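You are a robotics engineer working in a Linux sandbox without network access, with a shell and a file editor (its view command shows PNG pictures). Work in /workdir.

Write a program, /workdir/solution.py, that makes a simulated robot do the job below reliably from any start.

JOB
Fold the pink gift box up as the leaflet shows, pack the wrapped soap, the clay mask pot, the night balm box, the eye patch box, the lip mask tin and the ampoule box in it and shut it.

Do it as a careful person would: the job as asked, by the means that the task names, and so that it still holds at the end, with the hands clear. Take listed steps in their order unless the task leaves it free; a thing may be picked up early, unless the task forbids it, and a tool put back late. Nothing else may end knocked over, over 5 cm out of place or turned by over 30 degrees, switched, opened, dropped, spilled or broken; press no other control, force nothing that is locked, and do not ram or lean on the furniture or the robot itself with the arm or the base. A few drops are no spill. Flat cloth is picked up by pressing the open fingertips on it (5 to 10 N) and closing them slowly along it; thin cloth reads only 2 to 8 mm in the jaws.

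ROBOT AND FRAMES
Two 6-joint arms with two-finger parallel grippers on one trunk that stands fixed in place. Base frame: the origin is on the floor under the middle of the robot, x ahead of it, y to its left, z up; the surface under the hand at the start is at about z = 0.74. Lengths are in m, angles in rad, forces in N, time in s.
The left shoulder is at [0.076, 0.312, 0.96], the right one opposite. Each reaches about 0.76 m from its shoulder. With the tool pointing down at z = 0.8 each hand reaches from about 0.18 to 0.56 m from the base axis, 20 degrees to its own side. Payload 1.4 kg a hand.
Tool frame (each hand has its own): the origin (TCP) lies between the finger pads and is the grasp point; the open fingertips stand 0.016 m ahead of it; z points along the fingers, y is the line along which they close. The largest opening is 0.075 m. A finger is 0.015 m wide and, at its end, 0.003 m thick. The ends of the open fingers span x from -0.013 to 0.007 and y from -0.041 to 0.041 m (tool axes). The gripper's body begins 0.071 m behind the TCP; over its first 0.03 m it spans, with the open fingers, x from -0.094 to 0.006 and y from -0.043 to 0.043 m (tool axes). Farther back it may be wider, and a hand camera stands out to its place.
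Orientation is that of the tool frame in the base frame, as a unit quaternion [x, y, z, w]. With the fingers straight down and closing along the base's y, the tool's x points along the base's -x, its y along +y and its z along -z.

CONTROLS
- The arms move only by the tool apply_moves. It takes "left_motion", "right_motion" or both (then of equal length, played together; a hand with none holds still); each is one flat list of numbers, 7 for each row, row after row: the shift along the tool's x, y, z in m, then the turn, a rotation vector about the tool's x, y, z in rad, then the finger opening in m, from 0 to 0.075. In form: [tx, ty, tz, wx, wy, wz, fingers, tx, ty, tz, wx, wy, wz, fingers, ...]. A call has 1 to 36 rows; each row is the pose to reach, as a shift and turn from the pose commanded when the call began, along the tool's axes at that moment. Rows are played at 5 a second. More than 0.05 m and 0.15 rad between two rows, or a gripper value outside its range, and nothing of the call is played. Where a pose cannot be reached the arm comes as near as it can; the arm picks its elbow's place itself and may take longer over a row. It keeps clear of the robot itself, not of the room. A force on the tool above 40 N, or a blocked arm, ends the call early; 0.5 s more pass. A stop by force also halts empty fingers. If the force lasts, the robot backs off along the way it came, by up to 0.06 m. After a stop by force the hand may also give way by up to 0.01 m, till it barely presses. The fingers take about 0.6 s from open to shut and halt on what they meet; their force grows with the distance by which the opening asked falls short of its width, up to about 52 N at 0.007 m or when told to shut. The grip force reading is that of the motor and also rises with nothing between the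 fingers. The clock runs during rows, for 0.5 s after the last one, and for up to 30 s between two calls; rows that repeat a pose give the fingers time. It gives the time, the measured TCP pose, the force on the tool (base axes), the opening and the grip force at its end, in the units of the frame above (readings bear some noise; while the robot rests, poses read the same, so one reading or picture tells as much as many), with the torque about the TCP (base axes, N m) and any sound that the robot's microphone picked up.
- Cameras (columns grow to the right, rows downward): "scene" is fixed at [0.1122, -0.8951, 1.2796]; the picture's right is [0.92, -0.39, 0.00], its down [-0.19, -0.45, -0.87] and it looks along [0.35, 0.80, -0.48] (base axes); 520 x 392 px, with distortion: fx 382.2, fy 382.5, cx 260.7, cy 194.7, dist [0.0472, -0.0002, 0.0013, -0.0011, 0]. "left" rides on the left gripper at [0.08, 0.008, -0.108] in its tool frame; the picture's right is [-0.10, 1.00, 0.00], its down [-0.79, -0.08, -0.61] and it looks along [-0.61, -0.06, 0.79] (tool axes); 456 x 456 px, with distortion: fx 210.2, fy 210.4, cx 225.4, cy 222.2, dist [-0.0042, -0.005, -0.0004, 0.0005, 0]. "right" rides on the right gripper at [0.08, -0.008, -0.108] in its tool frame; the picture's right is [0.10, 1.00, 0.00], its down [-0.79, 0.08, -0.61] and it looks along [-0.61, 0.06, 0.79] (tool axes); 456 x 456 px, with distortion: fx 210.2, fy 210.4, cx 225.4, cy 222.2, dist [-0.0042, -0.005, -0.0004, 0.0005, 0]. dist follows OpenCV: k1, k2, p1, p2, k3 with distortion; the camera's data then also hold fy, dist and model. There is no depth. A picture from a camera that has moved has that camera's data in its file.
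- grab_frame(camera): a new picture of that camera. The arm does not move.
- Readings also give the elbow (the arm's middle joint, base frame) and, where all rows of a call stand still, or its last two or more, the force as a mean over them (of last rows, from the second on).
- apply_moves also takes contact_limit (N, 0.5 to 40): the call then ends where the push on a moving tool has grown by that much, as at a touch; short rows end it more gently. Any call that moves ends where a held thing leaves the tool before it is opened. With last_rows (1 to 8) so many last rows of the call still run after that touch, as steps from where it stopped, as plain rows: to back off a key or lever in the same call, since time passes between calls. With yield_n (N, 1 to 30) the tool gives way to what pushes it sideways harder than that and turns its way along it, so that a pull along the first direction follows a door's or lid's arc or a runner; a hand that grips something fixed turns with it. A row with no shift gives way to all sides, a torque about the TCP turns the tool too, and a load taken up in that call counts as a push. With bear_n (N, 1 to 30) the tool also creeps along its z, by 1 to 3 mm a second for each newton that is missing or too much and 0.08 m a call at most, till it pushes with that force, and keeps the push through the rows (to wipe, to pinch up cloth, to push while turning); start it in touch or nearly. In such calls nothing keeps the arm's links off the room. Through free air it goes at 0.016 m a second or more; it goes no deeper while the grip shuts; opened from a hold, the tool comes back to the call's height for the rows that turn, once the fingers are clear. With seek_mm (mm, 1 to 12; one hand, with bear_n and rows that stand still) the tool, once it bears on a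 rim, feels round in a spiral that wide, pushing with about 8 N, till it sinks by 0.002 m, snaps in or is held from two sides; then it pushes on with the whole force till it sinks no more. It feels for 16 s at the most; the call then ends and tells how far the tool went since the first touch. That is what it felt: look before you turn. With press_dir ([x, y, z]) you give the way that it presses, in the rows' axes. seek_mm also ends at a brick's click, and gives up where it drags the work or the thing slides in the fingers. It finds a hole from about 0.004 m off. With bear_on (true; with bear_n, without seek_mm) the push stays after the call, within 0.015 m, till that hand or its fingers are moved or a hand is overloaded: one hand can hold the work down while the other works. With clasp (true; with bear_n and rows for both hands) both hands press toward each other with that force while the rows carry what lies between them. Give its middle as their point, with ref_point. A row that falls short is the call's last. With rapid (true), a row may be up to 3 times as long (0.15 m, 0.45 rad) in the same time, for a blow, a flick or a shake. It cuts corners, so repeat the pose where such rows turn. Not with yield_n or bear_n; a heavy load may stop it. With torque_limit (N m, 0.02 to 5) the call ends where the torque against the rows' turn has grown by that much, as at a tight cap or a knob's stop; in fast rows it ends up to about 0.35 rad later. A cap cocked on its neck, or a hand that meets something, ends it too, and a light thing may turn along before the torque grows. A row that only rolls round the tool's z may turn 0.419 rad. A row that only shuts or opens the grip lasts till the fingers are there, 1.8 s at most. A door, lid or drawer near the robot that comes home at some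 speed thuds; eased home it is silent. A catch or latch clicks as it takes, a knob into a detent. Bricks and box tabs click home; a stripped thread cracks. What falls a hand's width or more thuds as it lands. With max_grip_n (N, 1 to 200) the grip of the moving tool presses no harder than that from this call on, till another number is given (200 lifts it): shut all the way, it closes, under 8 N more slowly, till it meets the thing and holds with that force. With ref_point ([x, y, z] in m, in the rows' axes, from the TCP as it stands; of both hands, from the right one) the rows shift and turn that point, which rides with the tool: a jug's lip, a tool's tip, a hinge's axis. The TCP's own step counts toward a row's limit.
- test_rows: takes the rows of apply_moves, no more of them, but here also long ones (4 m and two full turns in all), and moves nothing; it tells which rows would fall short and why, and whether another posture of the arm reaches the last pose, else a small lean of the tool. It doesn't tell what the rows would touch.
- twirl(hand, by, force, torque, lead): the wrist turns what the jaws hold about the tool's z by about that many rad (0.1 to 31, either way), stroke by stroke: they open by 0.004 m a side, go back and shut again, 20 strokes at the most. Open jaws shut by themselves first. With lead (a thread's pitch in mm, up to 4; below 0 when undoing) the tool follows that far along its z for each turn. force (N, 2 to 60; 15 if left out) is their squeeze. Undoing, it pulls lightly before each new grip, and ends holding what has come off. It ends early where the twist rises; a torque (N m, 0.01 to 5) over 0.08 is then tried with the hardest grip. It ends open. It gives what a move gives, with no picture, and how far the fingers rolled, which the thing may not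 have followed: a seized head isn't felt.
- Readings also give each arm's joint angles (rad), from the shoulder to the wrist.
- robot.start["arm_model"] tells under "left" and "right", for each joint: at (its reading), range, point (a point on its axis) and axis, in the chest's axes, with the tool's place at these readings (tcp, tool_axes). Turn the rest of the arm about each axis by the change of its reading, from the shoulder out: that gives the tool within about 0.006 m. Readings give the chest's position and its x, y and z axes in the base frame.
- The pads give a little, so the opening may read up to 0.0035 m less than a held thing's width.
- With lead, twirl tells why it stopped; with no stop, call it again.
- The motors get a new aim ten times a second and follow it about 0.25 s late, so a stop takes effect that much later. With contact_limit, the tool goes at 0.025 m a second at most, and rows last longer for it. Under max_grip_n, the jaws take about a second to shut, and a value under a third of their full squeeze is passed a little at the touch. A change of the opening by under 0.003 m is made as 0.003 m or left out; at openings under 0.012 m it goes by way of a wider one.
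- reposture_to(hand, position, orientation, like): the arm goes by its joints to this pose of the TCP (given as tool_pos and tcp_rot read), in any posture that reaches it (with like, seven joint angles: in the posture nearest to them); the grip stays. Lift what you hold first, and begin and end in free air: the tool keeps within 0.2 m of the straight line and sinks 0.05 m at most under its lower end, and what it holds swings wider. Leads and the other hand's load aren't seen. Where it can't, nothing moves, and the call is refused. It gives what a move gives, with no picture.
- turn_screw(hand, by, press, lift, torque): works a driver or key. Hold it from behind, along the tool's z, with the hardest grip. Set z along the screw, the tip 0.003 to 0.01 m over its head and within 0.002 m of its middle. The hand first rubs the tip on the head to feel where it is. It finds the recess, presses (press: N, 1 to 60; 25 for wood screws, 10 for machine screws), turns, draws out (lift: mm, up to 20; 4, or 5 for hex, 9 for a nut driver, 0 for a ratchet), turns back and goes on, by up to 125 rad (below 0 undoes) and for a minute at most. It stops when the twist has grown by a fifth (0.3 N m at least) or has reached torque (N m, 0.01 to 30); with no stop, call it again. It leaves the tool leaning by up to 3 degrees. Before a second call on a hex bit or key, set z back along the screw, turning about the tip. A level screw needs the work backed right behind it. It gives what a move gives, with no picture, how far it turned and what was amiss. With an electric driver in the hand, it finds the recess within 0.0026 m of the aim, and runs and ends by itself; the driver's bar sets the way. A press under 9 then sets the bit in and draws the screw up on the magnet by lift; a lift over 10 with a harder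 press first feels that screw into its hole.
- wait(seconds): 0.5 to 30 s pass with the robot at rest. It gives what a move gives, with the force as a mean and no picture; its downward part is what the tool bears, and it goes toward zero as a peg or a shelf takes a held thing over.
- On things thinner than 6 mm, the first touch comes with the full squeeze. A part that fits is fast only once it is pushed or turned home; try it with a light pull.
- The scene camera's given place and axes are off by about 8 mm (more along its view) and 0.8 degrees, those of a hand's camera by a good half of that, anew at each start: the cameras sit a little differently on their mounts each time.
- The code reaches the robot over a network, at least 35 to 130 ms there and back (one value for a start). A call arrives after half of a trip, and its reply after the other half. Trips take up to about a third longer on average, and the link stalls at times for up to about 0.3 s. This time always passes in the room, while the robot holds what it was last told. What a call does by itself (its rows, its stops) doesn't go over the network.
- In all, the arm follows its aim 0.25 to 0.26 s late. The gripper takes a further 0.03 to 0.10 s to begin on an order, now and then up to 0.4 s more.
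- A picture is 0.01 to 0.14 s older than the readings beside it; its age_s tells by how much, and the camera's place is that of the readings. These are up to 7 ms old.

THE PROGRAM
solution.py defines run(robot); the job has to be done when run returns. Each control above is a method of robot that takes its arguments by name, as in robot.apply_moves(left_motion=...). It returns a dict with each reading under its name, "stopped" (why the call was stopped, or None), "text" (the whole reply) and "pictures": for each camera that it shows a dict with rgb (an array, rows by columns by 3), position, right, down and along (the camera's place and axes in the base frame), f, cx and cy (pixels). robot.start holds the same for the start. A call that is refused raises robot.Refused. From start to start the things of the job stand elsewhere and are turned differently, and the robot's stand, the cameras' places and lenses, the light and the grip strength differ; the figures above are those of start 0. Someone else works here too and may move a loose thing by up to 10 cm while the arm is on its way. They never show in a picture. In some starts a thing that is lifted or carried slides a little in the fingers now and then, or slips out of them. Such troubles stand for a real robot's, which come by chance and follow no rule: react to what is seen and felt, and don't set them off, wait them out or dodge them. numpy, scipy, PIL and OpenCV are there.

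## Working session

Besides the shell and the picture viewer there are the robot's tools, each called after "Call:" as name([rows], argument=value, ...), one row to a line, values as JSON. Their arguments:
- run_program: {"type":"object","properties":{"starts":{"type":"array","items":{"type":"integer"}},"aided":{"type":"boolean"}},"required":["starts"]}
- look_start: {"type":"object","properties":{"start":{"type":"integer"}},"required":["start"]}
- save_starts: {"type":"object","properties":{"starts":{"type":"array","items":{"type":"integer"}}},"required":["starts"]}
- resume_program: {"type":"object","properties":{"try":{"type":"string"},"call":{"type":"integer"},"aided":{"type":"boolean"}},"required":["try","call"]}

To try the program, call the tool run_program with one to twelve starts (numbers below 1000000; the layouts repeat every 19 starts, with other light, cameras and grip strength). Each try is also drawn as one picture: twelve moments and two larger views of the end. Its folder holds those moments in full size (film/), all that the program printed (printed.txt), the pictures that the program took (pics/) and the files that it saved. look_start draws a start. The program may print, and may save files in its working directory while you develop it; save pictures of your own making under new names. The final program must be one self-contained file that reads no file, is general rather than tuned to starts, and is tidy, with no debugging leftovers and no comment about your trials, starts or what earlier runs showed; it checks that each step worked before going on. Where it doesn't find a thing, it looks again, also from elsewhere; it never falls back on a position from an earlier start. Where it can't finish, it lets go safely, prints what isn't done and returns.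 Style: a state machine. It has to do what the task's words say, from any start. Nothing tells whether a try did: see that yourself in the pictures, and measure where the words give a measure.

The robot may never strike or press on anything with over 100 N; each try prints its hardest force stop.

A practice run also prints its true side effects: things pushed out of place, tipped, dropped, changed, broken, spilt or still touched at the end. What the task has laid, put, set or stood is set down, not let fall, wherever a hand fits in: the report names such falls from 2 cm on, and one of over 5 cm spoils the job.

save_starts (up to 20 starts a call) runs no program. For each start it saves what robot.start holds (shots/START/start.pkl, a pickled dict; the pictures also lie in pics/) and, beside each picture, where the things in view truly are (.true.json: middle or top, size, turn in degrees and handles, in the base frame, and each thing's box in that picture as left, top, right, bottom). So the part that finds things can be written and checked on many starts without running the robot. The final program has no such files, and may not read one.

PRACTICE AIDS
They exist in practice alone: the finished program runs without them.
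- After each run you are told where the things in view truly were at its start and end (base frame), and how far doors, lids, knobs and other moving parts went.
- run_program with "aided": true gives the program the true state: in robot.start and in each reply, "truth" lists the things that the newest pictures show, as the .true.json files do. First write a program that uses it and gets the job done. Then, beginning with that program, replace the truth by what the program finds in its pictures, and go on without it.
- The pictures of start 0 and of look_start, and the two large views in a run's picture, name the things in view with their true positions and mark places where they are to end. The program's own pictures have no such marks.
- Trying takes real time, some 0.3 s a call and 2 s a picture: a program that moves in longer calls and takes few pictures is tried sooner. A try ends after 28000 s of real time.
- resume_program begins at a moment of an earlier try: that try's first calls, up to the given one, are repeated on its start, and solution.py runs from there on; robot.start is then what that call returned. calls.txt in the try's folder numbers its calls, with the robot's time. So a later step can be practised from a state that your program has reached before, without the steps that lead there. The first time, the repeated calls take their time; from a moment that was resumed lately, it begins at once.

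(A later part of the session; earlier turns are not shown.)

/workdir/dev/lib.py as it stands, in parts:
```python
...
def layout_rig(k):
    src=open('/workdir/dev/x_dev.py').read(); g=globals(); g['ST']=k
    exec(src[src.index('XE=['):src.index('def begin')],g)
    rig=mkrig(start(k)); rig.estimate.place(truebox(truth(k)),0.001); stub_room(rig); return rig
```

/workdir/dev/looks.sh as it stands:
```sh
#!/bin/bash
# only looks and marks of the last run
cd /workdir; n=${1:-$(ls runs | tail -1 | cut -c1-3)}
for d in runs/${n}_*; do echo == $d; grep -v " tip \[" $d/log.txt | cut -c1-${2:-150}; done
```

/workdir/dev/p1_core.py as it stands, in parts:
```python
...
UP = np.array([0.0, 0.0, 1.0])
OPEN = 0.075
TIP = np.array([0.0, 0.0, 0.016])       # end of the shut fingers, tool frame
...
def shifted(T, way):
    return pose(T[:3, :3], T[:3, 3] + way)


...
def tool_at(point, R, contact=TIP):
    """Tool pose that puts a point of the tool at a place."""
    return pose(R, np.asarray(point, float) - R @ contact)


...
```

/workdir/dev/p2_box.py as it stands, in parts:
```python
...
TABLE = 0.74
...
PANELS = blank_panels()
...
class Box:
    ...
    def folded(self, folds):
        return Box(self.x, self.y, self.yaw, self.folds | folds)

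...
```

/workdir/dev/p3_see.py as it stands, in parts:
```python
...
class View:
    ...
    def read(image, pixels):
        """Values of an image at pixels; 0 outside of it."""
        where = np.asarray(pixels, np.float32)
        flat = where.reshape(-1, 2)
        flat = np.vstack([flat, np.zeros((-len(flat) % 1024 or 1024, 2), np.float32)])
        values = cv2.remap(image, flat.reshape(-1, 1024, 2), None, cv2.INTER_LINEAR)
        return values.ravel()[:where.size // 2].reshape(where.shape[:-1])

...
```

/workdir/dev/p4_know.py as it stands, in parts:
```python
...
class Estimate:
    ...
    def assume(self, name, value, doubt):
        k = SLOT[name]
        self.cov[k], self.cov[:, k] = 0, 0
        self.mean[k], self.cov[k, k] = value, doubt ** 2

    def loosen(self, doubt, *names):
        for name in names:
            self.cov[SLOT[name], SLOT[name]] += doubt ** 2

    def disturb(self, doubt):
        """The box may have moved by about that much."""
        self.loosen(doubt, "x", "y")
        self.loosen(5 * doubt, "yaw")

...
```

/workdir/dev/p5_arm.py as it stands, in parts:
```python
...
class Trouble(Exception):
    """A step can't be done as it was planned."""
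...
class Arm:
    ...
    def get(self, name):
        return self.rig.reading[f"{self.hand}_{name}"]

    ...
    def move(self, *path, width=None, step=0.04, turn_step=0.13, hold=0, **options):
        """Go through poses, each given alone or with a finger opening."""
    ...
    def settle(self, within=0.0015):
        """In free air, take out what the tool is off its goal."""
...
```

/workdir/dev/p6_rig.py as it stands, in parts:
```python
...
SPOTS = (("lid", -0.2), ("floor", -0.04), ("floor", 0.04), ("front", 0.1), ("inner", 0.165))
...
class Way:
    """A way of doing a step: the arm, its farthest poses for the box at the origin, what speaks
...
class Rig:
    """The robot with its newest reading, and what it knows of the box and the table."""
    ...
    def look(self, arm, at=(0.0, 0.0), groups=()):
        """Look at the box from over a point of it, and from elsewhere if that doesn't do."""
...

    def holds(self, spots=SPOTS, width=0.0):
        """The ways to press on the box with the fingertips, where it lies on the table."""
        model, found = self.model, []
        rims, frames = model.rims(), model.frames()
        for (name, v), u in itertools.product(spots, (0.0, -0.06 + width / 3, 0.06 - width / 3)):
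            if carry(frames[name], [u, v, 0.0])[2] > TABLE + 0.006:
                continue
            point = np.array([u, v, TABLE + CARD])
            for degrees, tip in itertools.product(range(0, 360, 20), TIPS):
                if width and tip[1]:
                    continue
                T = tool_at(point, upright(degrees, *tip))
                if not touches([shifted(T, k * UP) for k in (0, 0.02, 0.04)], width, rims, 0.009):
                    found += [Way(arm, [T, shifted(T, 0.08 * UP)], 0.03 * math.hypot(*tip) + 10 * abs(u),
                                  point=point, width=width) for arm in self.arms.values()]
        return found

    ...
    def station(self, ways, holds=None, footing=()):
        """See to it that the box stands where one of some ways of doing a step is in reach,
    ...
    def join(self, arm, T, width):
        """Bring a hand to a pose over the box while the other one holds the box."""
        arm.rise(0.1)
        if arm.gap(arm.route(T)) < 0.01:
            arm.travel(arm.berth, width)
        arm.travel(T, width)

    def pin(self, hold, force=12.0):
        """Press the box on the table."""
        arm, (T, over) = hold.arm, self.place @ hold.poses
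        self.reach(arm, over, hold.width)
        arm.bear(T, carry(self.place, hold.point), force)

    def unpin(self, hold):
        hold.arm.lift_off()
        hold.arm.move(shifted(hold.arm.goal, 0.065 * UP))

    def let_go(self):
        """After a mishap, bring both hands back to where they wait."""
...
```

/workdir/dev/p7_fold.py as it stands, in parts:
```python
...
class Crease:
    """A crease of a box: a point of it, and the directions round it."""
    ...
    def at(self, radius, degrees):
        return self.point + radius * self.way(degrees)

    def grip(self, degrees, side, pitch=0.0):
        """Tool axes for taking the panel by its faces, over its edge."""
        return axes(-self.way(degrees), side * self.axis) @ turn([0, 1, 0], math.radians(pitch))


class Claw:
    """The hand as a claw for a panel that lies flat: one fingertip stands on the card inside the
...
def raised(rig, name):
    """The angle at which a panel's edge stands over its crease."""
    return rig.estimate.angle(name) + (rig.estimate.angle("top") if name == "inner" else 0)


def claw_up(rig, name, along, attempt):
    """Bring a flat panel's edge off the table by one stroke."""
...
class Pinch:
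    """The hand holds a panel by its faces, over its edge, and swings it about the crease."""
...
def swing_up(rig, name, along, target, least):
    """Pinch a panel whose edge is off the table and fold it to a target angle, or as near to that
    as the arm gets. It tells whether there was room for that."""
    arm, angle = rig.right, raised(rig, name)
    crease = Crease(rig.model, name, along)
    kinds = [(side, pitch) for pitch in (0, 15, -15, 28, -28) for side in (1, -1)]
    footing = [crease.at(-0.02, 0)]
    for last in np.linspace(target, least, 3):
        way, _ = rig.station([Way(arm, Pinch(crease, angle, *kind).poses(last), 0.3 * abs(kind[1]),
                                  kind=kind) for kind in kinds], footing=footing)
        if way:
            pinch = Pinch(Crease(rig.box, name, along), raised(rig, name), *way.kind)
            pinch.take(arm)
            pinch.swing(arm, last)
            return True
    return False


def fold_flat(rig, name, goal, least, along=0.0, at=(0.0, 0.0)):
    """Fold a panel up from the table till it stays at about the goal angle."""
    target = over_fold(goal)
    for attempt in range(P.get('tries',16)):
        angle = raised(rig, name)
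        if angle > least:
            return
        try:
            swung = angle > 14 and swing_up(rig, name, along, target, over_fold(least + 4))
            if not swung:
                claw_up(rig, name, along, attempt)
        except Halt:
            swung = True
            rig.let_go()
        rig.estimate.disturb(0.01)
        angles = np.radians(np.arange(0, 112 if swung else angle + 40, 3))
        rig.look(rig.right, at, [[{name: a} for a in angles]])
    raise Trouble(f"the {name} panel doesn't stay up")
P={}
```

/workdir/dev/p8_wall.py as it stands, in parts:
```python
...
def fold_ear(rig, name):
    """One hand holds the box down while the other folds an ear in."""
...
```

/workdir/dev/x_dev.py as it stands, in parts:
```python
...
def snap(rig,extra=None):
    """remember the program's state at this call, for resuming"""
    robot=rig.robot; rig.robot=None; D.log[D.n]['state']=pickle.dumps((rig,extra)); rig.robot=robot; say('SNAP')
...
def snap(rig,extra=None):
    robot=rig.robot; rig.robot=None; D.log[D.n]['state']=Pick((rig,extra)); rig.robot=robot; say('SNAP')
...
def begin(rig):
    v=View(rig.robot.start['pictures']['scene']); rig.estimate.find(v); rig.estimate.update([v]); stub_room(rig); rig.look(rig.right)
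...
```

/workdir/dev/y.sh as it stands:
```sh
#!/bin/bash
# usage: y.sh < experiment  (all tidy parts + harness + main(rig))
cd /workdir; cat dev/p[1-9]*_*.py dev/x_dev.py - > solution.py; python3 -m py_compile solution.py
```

```bash
cd /workdir; grep -v " tip \[" runs/038_start0/log.txt | cut -c1-190; tail -5 runs/038_start0/printed.txt
```

```text
#432 LOOK good True 0.51 at 0.383 -0.210 2 err [-3.9  1.3 -0.1] near 69/68 far 65/64 inner 22/22? nfe 79/79 ffe 80/79 nbe 79/79 fbe 80/80 0.2s
#436 LOOK good True 0.46 at 0.385 -0.210 2 err [-2.1  1.  -0.2] near 69/68 far 65/64 inner 22/22 nfe 79/79 ffe 80/79 nbe 78/79 fbe 80/80? 0.2s
#436 WAY left (-1, -24) [ 0.    -0.055  0.741]
#436 SNAP
#444 S [-18 195  13] w 0 g 40 [-0.  1.  3.] front=0.0 top=-0.1 inner=22.0 near=67.7 far=64.3 nfe=78.6? ffe=79.1? [387 -209 0 y2 t0
#445 S [-18 196   4] w 0 g 40 [-0.  0.  3.] front=0.0 top=-0.1 inner=22.0 near=67.7 far=64.3 nfe=78.6? ffe=79.1? [387 -209 0 y2 t0
#446 S [-18 173   3] w 0 g 40 [-3.  6.  4.] front=-0.0 top=0.0 inner=22.6 near=67.7 far=64.3 nfe=78.6 ffe=79.1? [387 -209 0 y2 t0
#447 S [-18 153  36] w 0 g 39 [ 1.  2. -2.] front=8.0 top=8.6 inner=41.3 near=67.7 far=64.3 nfe=78.6 ffe=79.1? [387 -209 0 y2 t0
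#448 S [-17 145  47] w 0 g 40 [ 1.  1. -4.] front=14.9 top=9.5 inner=41.9 near=67.7 far=64.3 nfe=78.6 ffe=79.1? [387 -209 0 y2 t0
#449 S [-18 136  58] w 0 g 40 [ 1.  3. -4.] front=24.3 top=9.7 inner=42.3 near=67.7 far=64.3? nfe=78.6 ffe=79.1 [387 -209 0 y2 t0
#450 S [-18 128  64] w 0 g 40 [-1.  2. -2.] front=30.4 top=10.6 inner=44.8 near=67.7 far=64.3? nfe=78.6 ffe=79.1 [387 -209 0 y2 t0
#451 S [-18 112  74] w 0 g 40 [-5.  5.  2.] front=46.0 top=10.0 inner=42.4 near=67.7 far=64.3? nfe=78.6 ffe=79.1 [387 -209 0 y2 t0
#452 S [-18  96  78] w 0 g 40 [-3.  5.  2.] front=60.9 top=8.3 inner=38.1 near=67.7 far=64.3? nfe=78.6 ffe=79.1 [387 -209 0 y2 t0
#453 S [-18  79  81] w 0 g 40 [-3.  5.  3.] front=74.9 top=7.2 inner=35.4 near=66.4 far=64.3? nfe=82.9 ffe=82.4 [387 -209 0 y2 t0
#454 S [-17  90  69] w 45 g 0 [-1.  1.  3.] front=77.7 top=6.8 inner=35.6 near=65.9 far=64.3? nfe=84.1 ffe=83.8 [387 -209 0 y2 t0
#455 S [-18  72  66] w 45 g 0 [-4.  5.  2.] front=88.6 top=6.9 inner=35.5 near=65.8 far=64.3? nfe=95.8 ffe=96.2 [387 -209 0 y2 t0
#456 S [-18  60  65] w 42 g 0 [-3.  5.  2.] front=97.5 top=6.2 inner=33.6 near=67.0 far=64.3? nfe=109.7 ffe=110.1 [387 -209 0 y2 t0
#457 S [-16  52  64] w 42 g 1 [-3.  4.  3.] front=101.7 top=6.9 inner=36.4 near=67.3 far=64.3? nfe=118.7 ffe=118.8 [387 -209 0 y2 t0
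#458 S [-16  46  61] w 42 g 1 [-3.  4.  4.] front=105.8 top=8.1 inner=40.4 near=69.0 far=64.3? nfe=130.1 ffe=130.1 [387 -208 0 y2 t0
#459 S [-15  44  58] w 39 g 1 [-3.  5.  4.] front=108.6 top=9.1 inner=44.5 near=71.5 far=64.3? nfe=139.6 ffe=139.6 [387 -208 0 y2 t0
#460 S [-16  44  55] w 36 g 1 [-3.  4.  8.] front=110.0 top=10.3 inner=47.2 near=73.0 far=64.3? nfe=145.6 ffe=145.6 [387 -208 0 y2 t0
#461 S [-16  43  54] w 36 g 0 [-4.  8. 13.] front=110.8 top=10.9 inner=49.2 near=74.7 far=64.3? nfe=149.8 ffe=149.8 [387 -208 0 y2 t0
#462 S [-12  39  44] w 31 g 2 [-3.  4.  4.] front=124.9 top=10.9 inner=48.7 near=60.2 far=64.3? nfe=156.6 ffe=157.0 [387 -208 0 y2 t0
#463 S [-12  38  40] w 24 g 2 [-4.  4.  7.] front=131.6 top=11.8 inner=49.2 near=51.9 far=64.3? nfe=155.9 ffe=156.2 [387 -208 0 y2 t0
#464 S [-12  36  37] w 18 g 4 [-4.  2.  8.] front=137.4 top=11.0 inner=48.1 near=47.5 far=64.3? nfe=157.1 ffe=157.3 [387 -208 0 y2 t0
#465 S [-11  35  34] w 11 g 3 [-0. -5.  6.] front=145.3 top=7.7 inner=36.0 near=39.4 far=64.3? nfe=158.1 ffe=158.5 [387 -208 0 y2 t0
#466 S [-21  73  17] w 4 g 0 [ 5. -8. -1.] front=147.4 top=1.4 inner=25.8 near=40.3 far=64.3? nfe=160.6 ffe=158.5? [387 -208 0 y2 t0
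#467 S [-19  78  16] w 1 g 0 [ 2. -3. -2.] front=99.8 top=1.2 inner=25.2 near=50.0 far=64.3? nfe=109.9 ffe=110.6 [387 -208 0 y2 t0
#468 S [-19  77  16] w 0 g 40 [-0.  1. -2.] front=94.1 top=1.2 inner=25.1 near=51.5 far=64.3? nfe=101.5 ffe=101.7 [387 -208 0 y2 t0
#469 S [-22  86  11] w 30 g 0 [ 1. -1. -2.] front=107.7 top=-0.1 inner=23.1 near=54.2 far=64.3? nfe=121.7 ffe=124.4 [387 -208 0 y2 t0
#470 S [-14  73  79] w 30 g 0 [ 1.  0. -2.] front=95.2 top=-0.2 inner=22.9 near=54.5 far=64.3? nfe=102.5 ffe=102.1 [387 -208 0 y2 t0
#475 SNAP
```

View /workdir/runs/038_start0/film.png

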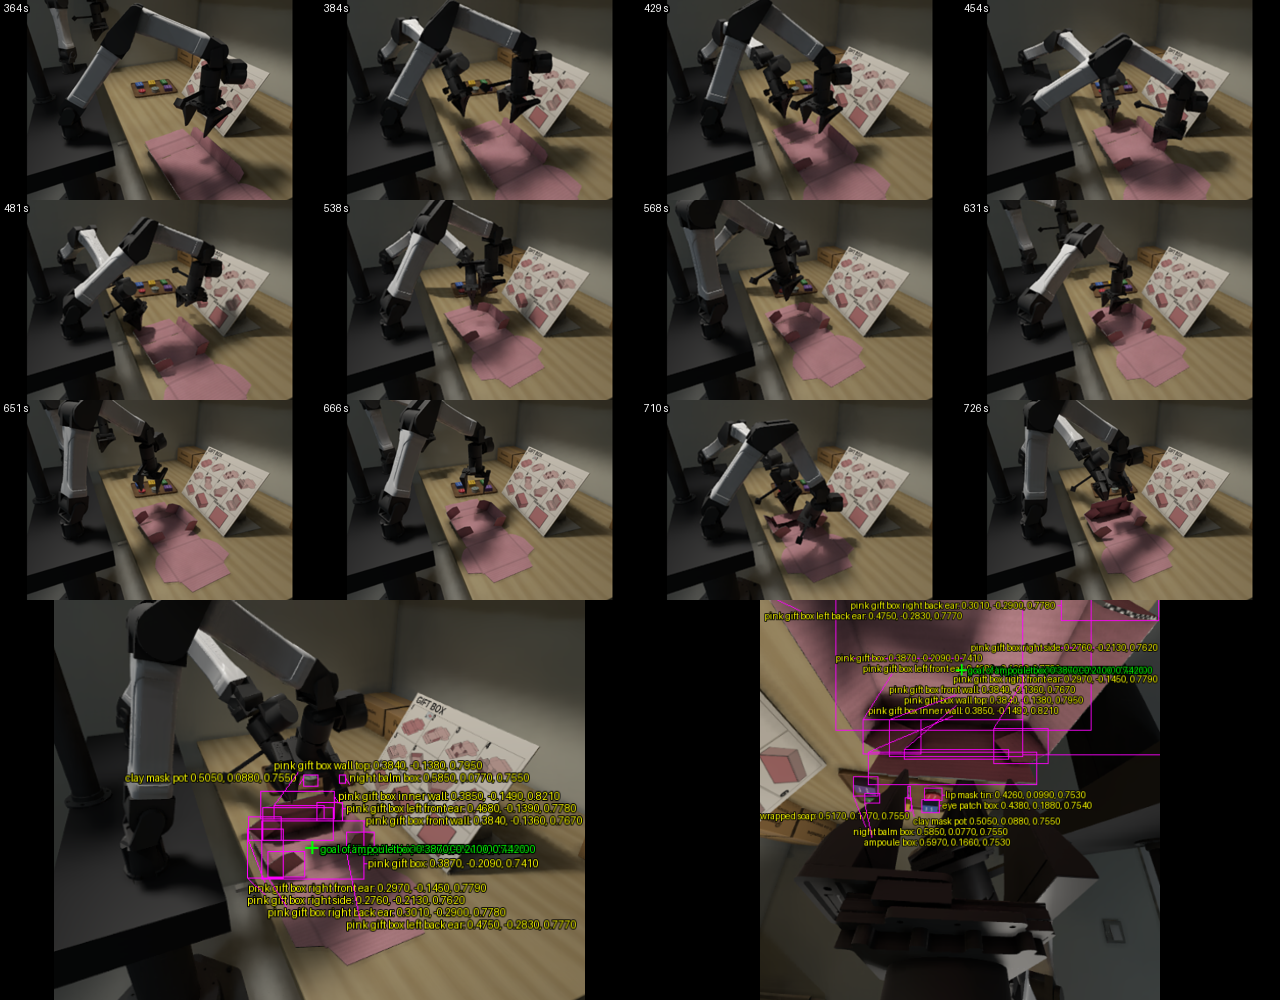

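```bash
cd /workdir/dev
python3 - <<'E'
s=open('p6_rig.py').read()
s=s.replace('''    def holds(self, spots=SPOTS, width=0.0):
        """The ways to press on the box with the fingertips, where it lies on the table."""
        model, found = self.model, []
        rims, frames = model.rims(), model.frames()
''','''    def holds(self, spots=SPOTS, width=0.0, later=()):
        """The ways to press on the box with the fingertips, where it lies on the table, clear of
        its panels as they are now and as they will be folded later."""
        model, found = self.model, []
        rims, frames = np.vstack([model.folded(f).rims() for f in ({}, *later)]), model.frames()
''')
open('p6_rig.py','w').write(s)
s=open('p7_fold.py').read()
s=s.replace('''def fold_flat(''','''class Scoop:
    """The pad of one open finger takes a panel's edge, which is off the table, and carries it round
    the crease; past the upright, the fingertip presses the panel down."""

    def __init__(self, crease, angle, side, lean, pitch):
        self.crease, self.angle, self.side = crease, angle, side
        self.axes = crease.grip(90 - lean, side, pitch)
        self.depth = min(crease.at(crease.length, angle)[2] - TABLE - 0.004, 0.012)

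    def pose(self, angle, push=0.0):
        crease = self.crease
        depth = np.interp(angle, [self.angle, max(70, self.angle + 1)], [self.depth, 0.012])
        tip = crease.at(crease.length, angle) - depth * crease.way(max(angle, 90))
        return tool_at(tip - push * crease.out, self.axes, [0.0015, -self.side * OPEN / 2, TIP[2]])

    def poses(self, last):
        return [shifted(self.pose(self.angle, -0.012), 0.075 * UP), self.pose(self.angle, -0.012),
                self.pose(last), shifted(self.pose(85), 0.05 * UP)]

    def stroke(self, arm, last, rest):
        over, down = self.poses(last)[:2]
        arm.rig.join(arm, over, OPEN)
        arm.move(shifted(down, 0.006 * UP), step=0.025, hold=1)
        arm.settle()
        arm.move(down, self.pose(self.angle, 0.014), step=0.01, hold=1)
        angles = np.linspace(self.angle, last, int((last - self.angle) / 7) + 2)[1:]
        pushes = np.interp(angles, [30, 60, 120, 160], [0.014, 0.008, 0.006, 0.0])
        arm.move(*map(self.pose, angles, pushes), hold=P.get('hold', 10))
        arm.move(*map(self.pose, np.linspace(last, rest, 9)[1:]))
        arm.move(self.pose(rest, -0.006), shifted(self.pose(rest, -0.006), 0.05 * UP))


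def scoop_up(rig, name, last):
    """One hand holds the box down while the other folds a side over."""
    angle = raised(rig, name)
    kinds = list(itertools.product((1, -1), (15, 7), (0, 15, -15)))
    way, hold = rig.station(
        [Way(arm, Scoop(Crease(rig.model, name), angle, *kind).poses(last),
             0.1 * (abs(kind[2]) - kind[1]), kind=kind) for kind in kinds for arm in rig.arms.values()],
        rig.holds(later=[{name: math.radians(a)} for a in (90, 125, last)]), [[0, 0, 0]])
    if not way:
        raise Trouble(f"there is no room to reach the {name} side")
    scoop = Scoop(Crease(rig.box, name), raised(rig, name), *way.kind)
    rig.pin(hold, 16)
    scoop.stroke(way.arm, last, 88)
    rig.unpin(hold)


def fold_side(rig, name):
    for attempt in range(12):
        angle = raised(rig, name)
        if angle > 84:
            return
        try:
            if angle > 11:
                scoop_up(rig, name, P.get('last', 160))
            else:
                claw_up(rig, name, 0.0, attempt)
        except Halt:
            rig.let_go()
        rig.estimate.disturb(0.01)
        rig.estimate.loosen(0.1 * (angle > 11), name + " front ear", name + " back ear")
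        angles = np.radians(np.arange(0, 112 if angle > 11 else 50, 3))
        rig.look(rig.right, (0.03 * PANELS[name].out[0], 0), [[{name: a} for a in angles]])
    raise Trouble(f"the {name} side doesn't stay up")


def fold_flat(''')
open('p7_fold.py','w').write(s)
E
cat > t19.py <<'E'
exec(open('/workdir/dev/lib.py').read())
def slide(self,g): print('   slide',((g-self.estimate.mean[:3])*[1000,1000,57.3]).round(),'->',g*[1,1,57.3]); self.estimate.mean[:3]=g
Rig.slide=slide
Rig.pin=lambda s,h,f=0: print('      pin',h.arm.hand,h.point[:2]); Rig.unpin=lambda *a:0
Scoop.stroke=lambda s,arm,*a: print('      scoop',arm.hand,s.side)
Claw.stroke=lambda s,arm,roll,last,flat: print('      claw',last)
for k in map(int,sys.argv[1:]):
    rig=layout_rig(k); print('layout',k,rig.estimate.mean[:3]*[1,1,57.3]); t=time.time()
    for n in ('far','near'):
        try:
            claw_up(rig,n,0,0); rig.estimate.assume(n,np.radians(15),0.01)
            scoop_up(rig,n,160); rig.estimate.assume(n,np.radians(90),0.01)
        except Trouble as e: print('   !!',e)
    print('  t',round(time.time()-t,1))
E
python3 t19.py $(seq 0 18) | tr '\n' ' ' | sed 's/layout/\nL/g; s/  */ /g'
```

```text
L 0 [ 0.423 -0.202 4. ] claw 48 slide [-30. -0. 0.] -> [ 0.393 -0.202 4. ] pin left [0. 0.165] scoop right -1 slide [30. -0. -8.] -> [ 0.423 -0.202 -4. ] claw 47 pin left [0. 0.165] scoop right -1 t 0.6 
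L 1 [ 0.417 -0.141 0. ] claw 48 pin left [-0.06 0.165] scoop right -1 slide [ 30. -30. -32.] -> [ 0.447 -0.171 -32.002] claw 48 pin right [ 0. -0.2] scoop left -1 t 0.6 
L 2 [ 0.385 -0.135 -29.002] claw 48 pin left [0. 0.165] scoop right 1 slide [30. -0. 0.] -> [ 0.415 -0.135 -29.002] claw 48 pin right [ 0.06 -0.2 ] scoop left 1 t 0.6 
L 3 [ 0.382 -0.294 20.001] claw 48 pin left [0. 0.165] scoop right 1 claw 48 pin left [0. 0.165] scoop right 1 t 0.5 
L 4 [ 0.374 -0.272 -15.001] claw 48 pin left [0. 0.165] scoop right -1 slide [45. -0. 0.] -> [ 0.419 -0.272 -15.001] claw 48 pin left [0. 0.165] scoop right -1 t 0.6 
L 5 [ 0.446 -0.199 -4. ] claw 48 slide [-30. -0. 0.] -> [ 0.416 -0.199 -4. ] pin left [-0.06 0.165] scoop right -1 claw 48 pin left [0. 0.165] scoop right -1 t 0.6 
L 6 [ 0.356 -0.243 1. ] claw 48 pin left [0. 0.165] scoop right -1 slide [30. -0. 0.] -> [ 0.386 -0.243 1. ] claw 48 pin left [0. 0.165] scoop right -1 t 0.6 
L 7 [ 0.457 -0.307 5. ] claw 48 slide [-45. -0. 8.] -> [ 0.412 -0.307 13.001] pin left [0. 0.165] scoop right 1 claw 45 pin left [0. 0.165] scoop right 1 t 0.6 
L 8 [ 0.49 -0.119 -23.002] slide [-45. -30. 16.] -> [ 0.445 -0.149 -7.001] claw 48 slide [-30. -0. 0.] -> [ 0.415 -0.149 -7.001] pin left [-0.06 0.165] scoop right -1 slide [ 75. -30. -32.] -> [ 0.49 -0.179 -39.003] claw 45 pin left [-0.06 0.165] scoop right -1 t 0.6 
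L 9 [ 0.409 -0.27 -7.001] claw 48 pin left [0. 0.165] scoop right -1 slide [15. -0. -8.] -> [ 0.424 -0.27 -15.001] claw 48 pin left [0. 0.165] scoop right -1 t 0.5 
L 10 [ 0.428 -0.233 -14.001] claw 48 pin left [-0.06 0.165] scoop right -1 slide [ 30. -0. -24.] -> [ 0.458 -0.233 -38.003] claw 48 pin left [-0.06 0.165] scoop right -1 t 0.5 
L 11 [ 0.401 -0.216 13.001] claw 48 pin left [0. 0.165] scoop right -1 slide [ 30. -0. -16.] -> [ 0.431 -0.216 -3. ] claw 46 pin left [0. 0.165] scoop right -1 t 0.6 
L 12 [ 0.396 -0.145 -6. ] claw 48 pin left [0. 0.165] scoop right 1 slide [30. -0. -8.] -> [ 0.426 -0.145 -14.001] claw 45 pin left [0.06 0.165] scoop right -1 t 0.6 
L 13 [ 0.437 -0.239 -14.001] claw 48 pin left [0. 0.165] scoop right -1 claw 48 pin left [0. 0.165] scoop right -1 t 0.5 
L 14 [ 0.397 -0.091 1. ] claw 48 pin left [-0.06 0.165] scoop right -1 slide [ 30. -30. -16.] -> [ 0.427 -0.121 -15.001] claw 45 pin left [0.06 0.165] scoop right -1 t 0.6 
L 15 [ 0.496 -0.226 -4. ] slide [-45. -0. -8.] -> [ 0.451 -0.226 -12.001] claw 48 slide [-30. -0. 0.] -> [ 0.421 -0.226 -12.001] pin left [0. 0.165] scoop right -1 slide [ 60. -0. -32.] -> [ 0.481 -0.226 -44.003] claw 48 pin left [-0.06 0.165] scoop right -1 t 0.6 
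L 16 [ 0.386 -0.267 -21.002] claw 48 pin left [0. 0.165] scoop right -1 slide [30. -0. 0.] -> [ 0.416 -0.267 -21.002] claw 43 pin left [0. 0.165] scoop right -1 t 0.5 
L 17 [ 0.413 -0.183 0. ] claw 48 pin left [0. 0.165] scoop right -1 slide [ 30. -30. -8.] -> [ 0.443 -0.213 -8.001] claw 45 pin left [0. 0.165] scoop right -1 t 0.5 
L 18 [ 0.317 -0.258 4. ] claw 48 pin left [0. 0.165] scoop right -1 slide [45. -0. 8.] -> [ 0.362 -0.258 12.001] claw 48 pin left [0. 0.165] scoop right 1 t 0.6 
```

```bash
cd /workdir; python3 - <<'E'
s=open('dev/p7_fold.py').read()
s=s.replace('''    crease = Crease(rig.model, name, along)
    kinds = [(side, pitch) for pitch in (0, 15, -15, 28, -28) for side in (1, -1)]
    footing = [crease.at(-0.02, 0)]
    for last in np.linspace(target, least, 3):
        way, _ = rig.station([Way(arm, Pinch(crease, angle, *kind).poses(last), 0.3 * abs(kind[1]),
                                  kind=kind) for kind in kinds], footing=footing)
        if way:
            pinch = Pinch(Crease(rig.box, name, along), raised(rig, name), *way.kind)
''','''    kinds = [(side, pitch) for pitch in (0, 15, -15, 28, -28) for side in (1, -1)]
    footing = [Crease(rig.model, name, along).at(-0.02, 0)]

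    def plan(box, side, pitch):
        between_ears = side * (0.018 + 0.0005 * pitch) * (name == "inner")
        return Pinch(Crease(box, name, along + between_ears), raised(rig, name), side, pitch)
    for last in np.linspace(target, least, 3):
        way, _ = rig.station([Way(arm, plan(rig.model, *kind).poses(last), 0.3 * abs(kind[1]),
                                  kind=kind) for kind in kinds], footing=footing)
        if way:
            pinch = plan(rig.box, *way.kind)
''').replace("    arm, angle = rig.right, raised(rig, name)\n    kinds","    arm = rig.right\n    kinds")
open('dev/p7_fold.py','w').write(s)
E
dev/y.sh <<'E'
def main(rig):
    begin(rig)
    for n in ('far','near'): fold_side(rig,n)
    snap(rig,1)
    for n in ('far front ear','far back ear','near front ear','near back ear'): fold_ear(rig,n)
    snap(rig,1)
E
```

```text
(no output)
```

Call:
run_program(starts=[0,5,9], aided=true)

```text
start 0: the program ran to its end; ended at 597 s after 388 calls; force stops 1, the hardest at 47 N; side effects: none; picture: runs/039_start0/film.png
truly, at the start (base frame, m): pink gift box middle [0.423, -0.202, 0.741], turned -176.0 degrees; wrapped soap middle [0.517, 0.177, 0.755], turned -103.0 degrees; pink gift box inside top [0.423, -0.203, 0.742], turned -176.0 degrees; clay mask pot middle [0.505, 0.088, 0.755], turned -86.0 degrees; night balm box middle [0.585, 0.077, 0.755], turned -104.0 degrees; eye patch box middle [0.438, 0.188, 0.754], turned -94.0 degrees; lip mask tin middle [0.426, 0.099, 0.753], turned -107.0 degrees; ampoule box middle [0.597, 0.166, 0.753], turned -95.0 degrees; pink gift box right front ear middle [0.294, -0.11, 0.741], turned to -0.0 degrees (shut 90.0, open 0.0); pink gift box inner wall middle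 [0.411, -0.045, 0.741], turned to -0.0 degrees (shut 90.0, open 0.0); pink gift box wall top middle [0.414, -0.073, 0.741], turned to -0.0 degrees (shut 90.0, open 0.0); pink gift box front wall middle [0.416, -0.101, 0.741], turned to -0.0 degrees (shut 90.0, open 0.0); pink gift box right side middle [0.301, -0.211, 0.741], turned to 0.0 degrees (shut 90.0, open 0.0); pink gift box right back ear middle [0.309, -0.31, 0.741], turned to 0.0 degrees (shut 90.0, open 0.0); pink gift box left front ear middle [0.537, -0.092, 0.741], turned to -0.0 degrees (shut 90.0, open 0.0); pink gift box back wall middle [0.43, -0.302, 0.741], turned to -0.0 degrees (shut 90.0, open 0.0)
truly, at the end (base frame, m): pink gift box middle [0.405, -0.222, 0.741], turned -180.0 degrees; wrapped soap middle [0.517, 0.177, 0.755], turned -103.0 degrees; pink gift box inside top [0.405, -0.223, 0.742], turned -180.0 degrees; clay mask pot middle [0.505, 0.088, 0.755], turned -86.0 degrees; night balm box middle [0.585, 0.077, 0.755], turned -104.0 degrees; eye patch box middle [0.438, 0.188, 0.754], turned -94.0 degrees; lip mask tin middle [0.426, 0.099, 0.753], turned -107.0 degrees; ampoule box middle [0.597, 0.166, 0.753], turned -95.0 degrees; pink gift box inner wall middle [0.404, -0.065, 0.741], turned to 0.2 degrees (shut 90.0, open 0.0); pink gift box wall top middle [0.404, -0.093, 0.741], turned to -0.1 degrees (shut 90.0, open 0.0); pink gift box front wall middle [0.404, -0.121, 0.741], turned to -0.0 degrees (shut 90.0, open 0.0); pink gift box left front ear middle [0.478, -0.144, 0.773], turned to 79.0 degrees (shut 90.0, open 0.0); pink gift box right back ear middle [0.33, -0.3, 0.772], turned to 78.7 degrees (shut 90.0, open 0.0); pink gift box right front ear middle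 [0.331, -0.144, 0.772], turned to 78.6 degrees (shut 90.0, open 0.0); pink gift box right side middle [0.303, -0.222, 0.767], turned to 77.5 degrees (shut 90.0, open 0.0); pink gift box back wall middle [0.405, -0.323, 0.741], turned to -0.2 degrees (shut 90.0, open 0.0)
truly, parts that move: pink gift box right front ear turns from 90 (shut) to 0 (open) degrees: -0 at the start, -22 to 142.7 on the way, 78.6 at the end; pink gift box inner wall turns from 90 (shut) to 0 (open) degrees: -0 at the start, -0 to 0.5 on the way, 0.2 at the end; pink gift box wall top turns from 90 (shut) to 0 (open) degrees: -0 at the start, -0.4 to 0.4 on the way, -0.1 at the end; pink gift box front wall turns from 90 (shut) to 0 (open) degrees: -0 at the start, -1.1 to 0.2 on the way, -0 at the end; pink gift box right side turns from 90 (shut) to 0 (open) degrees: 0 at the start, 0 to 151.5 on the way, 77.5 at the end; pink gift box right back ear turns from 90 (shut) to 0 (open) degrees: 0 at the start, -22.3 to 143.3 on the way, 78.7 at the end; pink gift box left front ear turns from 90 (shut) to 0 (open) degrees: -0 at the start, -7.5 to 144 on the way, 79 at the end; pink gift box back wall turns from 90 (shut) to 0 (open) degrees: -0 at the start, -0.3 to 0.1 on the way, -0.2 at the end

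start 5: the program ran to its end; ended at 407 s after 244 calls; force stops 0; side effects: none; picture: runs/039_start5/film.png
truly, at the start (base frame, m): pink gift box middle [0.446, -0.199, 0.741], turned 176.0 degrees; wrapped soap middle [0.505, 0.244, 0.755], turned -86.0 degrees; pink gift box inside top [0.446, -0.2, 0.742], turned 176.0 degrees; clay mask pot middle [0.52, 0.155, 0.755], turned -69.0 degrees; night balm box middle [0.599, 0.169, 0.755], turned -87.0 degrees; eye patch box middle [0.426, 0.231, 0.754], turned -77.0 degrees; lip mask tin middle [0.441, 0.142, 0.753], turned -90.0 degrees; ampoule box middle [0.584, 0.257, 0.753], turned -78.0 degrees; pink gift box right front ear middle [0.332, -0.089, 0.741], turned to -0.0 degrees (shut 90.0, open 0.0); pink gift box right side middle [0.324, -0.19, 0.741], turned to 0.0 degrees (shut 90.0, open 0.0); goods tray middle [0.512, 0.2, 0.747], turned -81.0 degrees; pink gift box inner wall middle [0.458, -0.042, 0.741], turned to -0.0 degrees (shut 90.0, open 0.0); pink gift box wall top middle [0.456, -0.07, 0.741], turned to -0.0 degrees (shut 90.0, open 0.0); pink gift box front wall middle [0.453, -0.099, 0.741], turned to -0.0 degrees (shut 90.0, open 0.0); pink gift box right back ear middle [0.317, -0.29, 0.741], turned to 0.0 degrees (shut 90.0, open 0.0); pink gift box back wall middle [0.438, -0.299, 0.741], turned to -0.0 degrees (shut 90.0, open 0.0)
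truly, at the end (base frame, m): pink gift box middle [0.405, -0.237, 0.741], turned 179.0 degrees; wrapped soap middle [0.505, 0.244, 0.755], turned -86.0 degrees; pink gift box inside top [0.405, -0.238, 0.742], turned 179.0 degrees; clay mask pot middle [0.52, 0.155, 0.755], turned -69.0 degrees; night balm box middle [0.599, 0.169, 0.755], turned -87.0 degrees; eye patch box middle [0.426, 0.231, 0.754], turned -77.0 degrees; lip mask tin middle [0.441, 0.142, 0.753], turned -90.0 degrees; ampoule box middle [0.584, 0.257, 0.753], turned -78.0 degrees; pink gift box inner wall middle [0.407, -0.08, 0.741], turned to 0.1 degrees (shut 90.0, open 0.0); pink gift box wall top middle [0.407, -0.108, 0.741], turned to -0.1 degrees (shut 90.0, open 0.0); pink gift box front wall middle [0.406, -0.136, 0.741], turned to -0.0 degrees (shut 90.0, open 0.0); pink gift box right back ear middle [0.328, -0.312, 0.773], turned to 81.1 degrees (shut 90.0, open 0.0); pink gift box left front ear middle [0.478, -0.16, 0.771], turned to 78.6 degrees (shut 90.0, open 0.0); pink gift box right front ear middle [0.331, -0.158, 0.773], turned to 79.0 degrees (shut 90.0, open 0.0); pink gift box right side middle [0.302, -0.235, 0.766], turned to 75.8 degrees (shut 90.0, open 0.0); pink gift box back wall middle [0.403, -0.338, 0.741], turned to 0.0 degrees (shut 90.0, open 0.0)
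truly, parts that move: pink gift box right front ear turns from 90 (shut) to 0 (open) degrees: -0 at the start, -32.2 to 144 on the way, 79 at the end; pink gift box right side turns from 90 (shut) to 0 (open) degrees: 0 at the start, 0 to 155 on the way, 75.8 at the end; pink gift box inner wall turns from 90 (shut) to 0 (open) degrees: -0 at the start, -0 to 0.8 on the way, 0.1 at the end; pink gift box wall top turns from 90 (shut) to 0 (open) degrees: -0 at the start, -0.4 to 0.7 on the way, -0.1 at the end; pink gift box front wall turns from 90 (shut) to 0 (open) degrees: -0 at the start, -1.2 to 0.4 on the way, -0 at the end; pink gift box right back ear turns from 90 (shut) to 0 (open) degrees: 0 at the start, -32.5 to 147.6 on the way, 81.1 at the end; pink gift box back wall turns from 90 (shut) to 0 (open) degrees: -0 at the start, -0.5 to 0.1 on the way, 0 at the end; pink gift box left side turns from 90 (shut) to 0 (open) degrees: 0 at the start, 0 to 147.3 on the way, 80.1 at the end

start 9: the program ran to its end; ended at 254 s after 177 calls; force stops 1, the hardest at 44 N; side effects: gift box inner is still touched; picture: runs/039_start9/film.png
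truly, at the start (base frame, m): pink gift box middle [0.409, -0.27, 0.741], turned 173.0 degrees; wrapped soap middle [0.524, 0.125, 0.755], turned -103.0 degrees; pink gift box inside top [0.409, -0.272, 0.742], turned 173.0 degrees; clay mask pot middle [0.512, 0.036, 0.755], turned -86.0 degrees; night balm box middle [0.591, 0.025, 0.755], turned -104.0 degrees; eye patch box middle [0.445, 0.136, 0.754], turned -94.0 degrees; lip mask tin middle [0.433, 0.047, 0.753], turned -107.0 degrees; ampoule box middle [0.604, 0.114, 0.753], turned -95.0 degrees; pink gift box right front ear middle [0.3, -0.156, 0.741], turned to -0.0 degrees (shut 90.0, open 0.0); pink gift box right side middle [0.288, -0.256, 0.741], turned to 0.0 degrees (shut 90.0, open 0.0); pink gift box front wall middle [0.421, -0.17, 0.741], turned to -0.0 degrees (shut 90.0, open 0.0); pink gift box wall top middle [0.424, -0.142, 0.741], turned to -0.0 degrees (shut 90.0, open 0.0); pink gift box inner wall middle [0.427, -0.114, 0.741], turned to 0.0 degrees (shut 90.0, open 0.0); goods tray middle [0.518, 0.08, 0.747], turned -98.0 degrees; pink gift box right back ear middle [0.277, -0.356, 0.741], turned to 0.0 degrees (shut 90.0, open 0.0); pink gift box back wall middle [0.398, -0.37, 0.741], turned to -0.0 degrees (shut 90.0, open 0.0)
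truly, at the end (base frame, m): pink gift box middle [0.41, -0.293, 0.741], turned 175.0 degrees; wrapped soap middle [0.524, 0.125, 0.755], turned -103.0 degrees; pink gift box inside top [0.41, -0.294, 0.742], turned 175.0 degrees; clay mask pot middle [0.512, 0.036, 0.755], turned -86.0 degrees; night balm box middle [0.591, 0.025, 0.755], turned -104.0 degrees; eye patch box middle [0.445, 0.136, 0.754], turned -94.0 degrees; lip mask tin middle [0.433, 0.047, 0.753], turned -107.0 degrees; ampoule box middle [0.604, 0.114, 0.753], turned -95.0 degrees; pink gift box inner wall middle [0.424, -0.136, 0.741], turned to 0.0 degrees (shut 90.0, open 0.0); pink gift box wall top middle [0.421, -0.164, 0.741], turned to -0.0 degrees (shut 90.0, open 0.0); pink gift box right front ear middle [0.317, -0.183, 0.766], turned to -10.1 degrees (shut 90.0, open 0.0); pink gift box front wall middle [0.419, -0.192, 0.741], turned to 0.0 degrees (shut 90.0, open 0.0); pink gift box right side middle [0.313, -0.284, 0.767], turned to 87.3 degrees (shut 90.0, open 0.0); pink gift box left side middle [0.507, -0.301, 0.767], turned to 85.8 degrees (shut 90.0, open 0.0); pink gift box left front ear middle [0.52, -0.201, 0.766], turned to -6.3 degrees (shut 90.0, open 0.0); pink gift box back wall middle [0.401, -0.393, 0.741], turned to -0.0 degrees (shut 90.0, open 0.0)
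truly, parts that move: pink gift box right front ear turns from 90 (shut) to 0 (open) degrees: -0 at the start, -27.1 to 0.1 on the way, -10.1 at the end; pink gift box right side turns from 90 (shut) to 0 (open) degrees: 0 at the start, 0 to 153 on the way, 87.3 at the end; pink gift box front wall turns from 90 (shut) to 0 (open) degrees: -0 at the start, -0.1 to 0.1 on the way, 0 at the end; pink gift box wall top turns from 90 (shut) to 0 (open) degrees: -0 at the start, -0.1 to -0 on the way, -0 at the end; pink gift box inner wall turns from 90 (shut) to 0 (open) degrees: 0 at the start, 0 to 0.1 on the way, 0 at the end; pink gift box right back ear turns from 90 (shut) to 0 (open) degrees: 0 at the start, -27.4 to 0 on the way, -10.2 at the end; pink gift box back wall turns from 90 (shut) to 0 (open) degrees: -0 at the start, -0.1 to 0.1 on the way, -0 at the end; pink gift box left side turns from 90 (shut) to 0 (open) degrees: 0 at the start, 0 to 150.3 on the way, 85.8 at the end
```

```bash
cd /workdir; dev/looks.sh 039 175 | grep -v "^#[0-9]* SNAPX" | cut -c1-175 | sed 's/LOOK //; s/True //' ; tail -3 runs/039_start9/printed.txt
```

```text
== runs/039_start0
#0 good 0.71 at 0.416 -0.205 4 err [-7.3 -1.5 -0.1]  0.1s
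#3 good 0.66 at 0.422 -0.204 4 err [-0.9  0.5 -0.3]  0.2s
#22 SHORT an: row 1 (row 1: the arm can't take that pose from this posture; short by 0.004 m and 0.017 rad)
#31 good 0.72 at 0.421 -0.203 6 err [-1.   0.6 -0.4]  0.4s
#40 STOP stopped in row 2 (right hand): the force on the tool passed its limit at 47 N (the readings are from after the
#49 good 0.72 at 0.445 -0.204 3 err [-2.3  0.9 -0.6]  0.4s
#73 good 0.69 at 0.462 -0.199 2 err [-1.   0.1 -0.1]  0.4s
#84 good 0.71 at 0.438 -0.206 3 err [-1.5  0.5 -0.1]  0.2s
#99 good 0.70 at 0.443 -0.204 2 err [ 0.1  0.3 -0.5] far 5/4 0.4s
#123 good 0.61 at 0.456 -0.198 1 err [-0.9  1.2  0.1] far 4/4 0.4s
#126 SHORT an: row 1 (row 1: the arm can't take that pose from this posture; short by 0.006 m and 0.0 rad)
#135 good 0.65 at 0.472 -0.188 -2 err [-0.5  0.3 -0.5] far 4/4 0.4s
#146 good 0.74 at 0.451 -0.189 -6 err [ 0.9 -1.  -0.6] far 4/4 0.2s
#173 good 0.66 at 0.454 -0.189 -6 err [-0.7  0.1  0.2] far 5/4 0.4s
#190 good 0.67 at 0.455 -0.191 -6 err [-0.9 -0.1 -0.3] far 6/5 0.4s
#209 good 0.62 at 0.438 -0.195 -7 err [-0.3  0.3  0.3] far 20/19 0.4s
#227 good 0.65 at 0.439 -0.194 -7 err [-0.2  0.5  0.2] far 81/79 0.7s
#247 good 0.66 at 0.439 -0.195 -7 err [-0.1  0.3  0.2] far 86/84 0.7s
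#263 good 0.67 at 0.436 -0.198 -7 err [ 0.2 -1.1 -0.7] near 3/4 far 86/84 fw 3/0? 0.5s
#278 good 0.66 at 0.437 -0.201 -7 err [ 0.1 -2.  -0.6] near 17/17 far 85/83 fw 3/0? 0.4s
#295 good 0.54 at 0.438 -0.202 -6 err [-0.5 -1.4 -0. ] near 85/83 far 85/83? fw 3/0? nfe -7/-8 nbe -8/-8 0.7s
#295 SNAP
#306 good 0.55 at 0.402 -0.223 -0 err [-1.4  0.2 -0.1] near 85/82 far 85/83 fw 3/0? nfe -7/-8 nbe -8/-8 0.2s
#327 good 0.48 at 0.404 -0.222 0 err [-1.   0.6  0.1] near 85/82 far 79/78 fw 3/0? nfe -7/-8 ffe 80/79 nbe -8/-8? 0.5s
#347 good 0.54 at 0.404 -0.222 0 err [-0.7  0.9  0.1] near 85/82? far 78/77 fw 3/0? nfe -6/-8 ffe 80/79 nbe -8/-8? fbe 80/81 0.6s
#367 good 0.55 at 0.406 -0.225 -0 err [ 0.9 -0.5 -0.3] near 78/80 far 79/77 fw 3/0? nfe 79/79 ffe 80/79 nbe -8/-8? fbe 80/81? 0.7s
#388 good 0.52 at 0.404 -0.224 -0 err [-1.1 -0.1 -0. ] near 80/78 far 79/77? fw 3/0? nfe 78/79 ffe 80/79 nbe 82/79 fbe 81/81? 0.6s
#388 SNAP
== runs/039_start5
#0 good 0.75 at 0.437 -0.199 -4 err [-9.2  1.5  0. ]  0.1s
#3 good 0.67 at 0.446 -0.204 -5 err [ 0.2 -3.1 -0.6]  0.2s
#23 good 0.71 at 0.446 -0.206 -5 err [-1.2 -3.6  0.2] far 11/11 0.4s
#33 good 0.69 at 0.425 -0.209 -4 err [-1.5 -4.2 -0.1] far 11/11 0.2s
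#51 good 0.65 at 0.425 -0.209 -4 err [-1.6 -3.9 -0.3] far 81/80 0.7s
#71 good 0.69 at 0.425 -0.208 -4 err [-1.9 -3.4 -0.2] far 86/85 0.7s
#86 good 0.68 at 0.424 -0.211 -4 err [-0.6 -6.4 -0.3] near 5/6 far 86/85 0.4s
#103 good 0.65 at 0.426 -0.210 -5 err [-1.1 -3.7 -0.6] near 8/11 far 86/85 0.4s
#119 good 0.67 at 0.428 -0.213 -5 err [ 0.5 -6.1 -0.6] near 15/19 far 86/85? 0.4s
#138 good 0.61 at 0.430 -0.212 -5 err [ 2.  -4.7 -0.7] near 83/83 far 86/84? nfe -7/-9 nbe -5/-9 0.7s
#157 good 0.61 at 0.430 -0.211 -5 err [ 2.  -4.4 -0.7] near 90/89 far 86/84? nfe -12/-13 nbe -11/-14 0.6s
#157 SNAP
#167 good 0.62 at 0.403 -0.238 -1 err [ 2.2 -5.5 -0.1] near 90/88 far 86/84 nfe -13/-13? nbe -11/-14 0.2s
#185 good 0.58 at 0.404 -0.239 -1 err [-0.3 -1.8 -0.1] near 90/88 far 83/81 nfe -13/-13 ffe 79/79 nbe -12/-14? 0.5s
#204 good 0.60 at 0.404 -0.238 -1 err [ 0.2 -0.9  0.1] near 90/88? far 82/80 nfe -13/-13 ffe 79/79 nbe -13/-14? fbe 80/80 0.6s
#224 good 0.55 at 0.405 -0.239 -1 err [-0.4 -0.1  0. ] near 78/79 far 82/80 nfe 80/79 ffe 80/79 nbe -13/-14 fbe 80/80? 0.6s
#244 BAD 0.59 at 0.404 -0.241 -1 err [-0.5 -2.  -0.1] near 78/76 far 82/80? nfe 79/79 ffe 80/79 nbe 56/81 fbe 80/80? 0.7s
#244 SNAP
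== runs/039_start9
#0 good 0.71 at 0.404 -0.276 -6 err [-4.6 -4.4  0.8]  0.1s
#3 good 0.66 at 0.408 -0.273 -6 err [-1.1 -1.1  0.7]  0.2s
#21 good 0.67 at 0.412 -0.273 -6 err [ 1.1 -0.5  0.6] far 10/10 0.3s
#39 good 0.66 at 0.403 -0.273 -5 err [ 0.3 -0.8  0.7] far 20/20 0.4s
#56 good 0.59 at 0.411 -0.280 -6 err [0.9 0.8 0.1] far 83/81 ffe -3/-2 fbe -3/-2 0.6s
#75 good 0.62 at 0.419 -0.290 -7 err [ 0.8 -0.   0.1] far 88/86 ffe -7/-6 fbe -7/-6 0.7s
#89 good 0.65 at 0.416 -0.288 -7 err [-0.4  2.9  0.1] near 3/4 far 88/86 ffe -7/-6 fbe -7/-6? 0.4s
#104 good 0.67 at 0.419 -0.290 -7 err [ 0.1  1.8 -0.1] near 6/6 far 88/86 ffe -7/-6 fbe -6/-6? 0.4s
#119 good 0.65 at 0.419 -0.291 -7 err [-0.9  1.8 -0. ] near 16/15 far 88/86 ffe -7/-6 fbe -6/-6? 0.4s
#139 good 0.55 at 0.423 -0.291 -6 err [ 0.7  3.  -0.4] near 83/81 far 88/86 fw 3/0? nfe -3/-4 ffe -7/-6 nbe -5/-4 fbe -6/-6? 0.6s
#160 good 0.54 at 0.424 -0.291 -6 err [ 0.9  3.3 -0.4] near 90/88 far 88/86 fw 3/0? nfe -10/-10 ffe -7/-6 nbe -11/-10 fbe -6/-6? 0.6s
#160 SNAP
#171 good 0.52 at 0.411 -0.292 -5 err [ 1.6  3.5 -0.3] near 90/87 far 88/86 fw 3/0? nfe -10/-10 ffe -7/-6 nbe -11/-10? fbe -6/-6? 0.1s
#177 STOP stopped in row 4 (left hand): the force on the tool passed its limit at 44 N (the readings are from after the 
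#177 TROUBLE the left hand was stopped: stopped in row 4 (left hand): the force on the tool passed its limit at 44 N (the readings are from after the stop); the commanded pose
```

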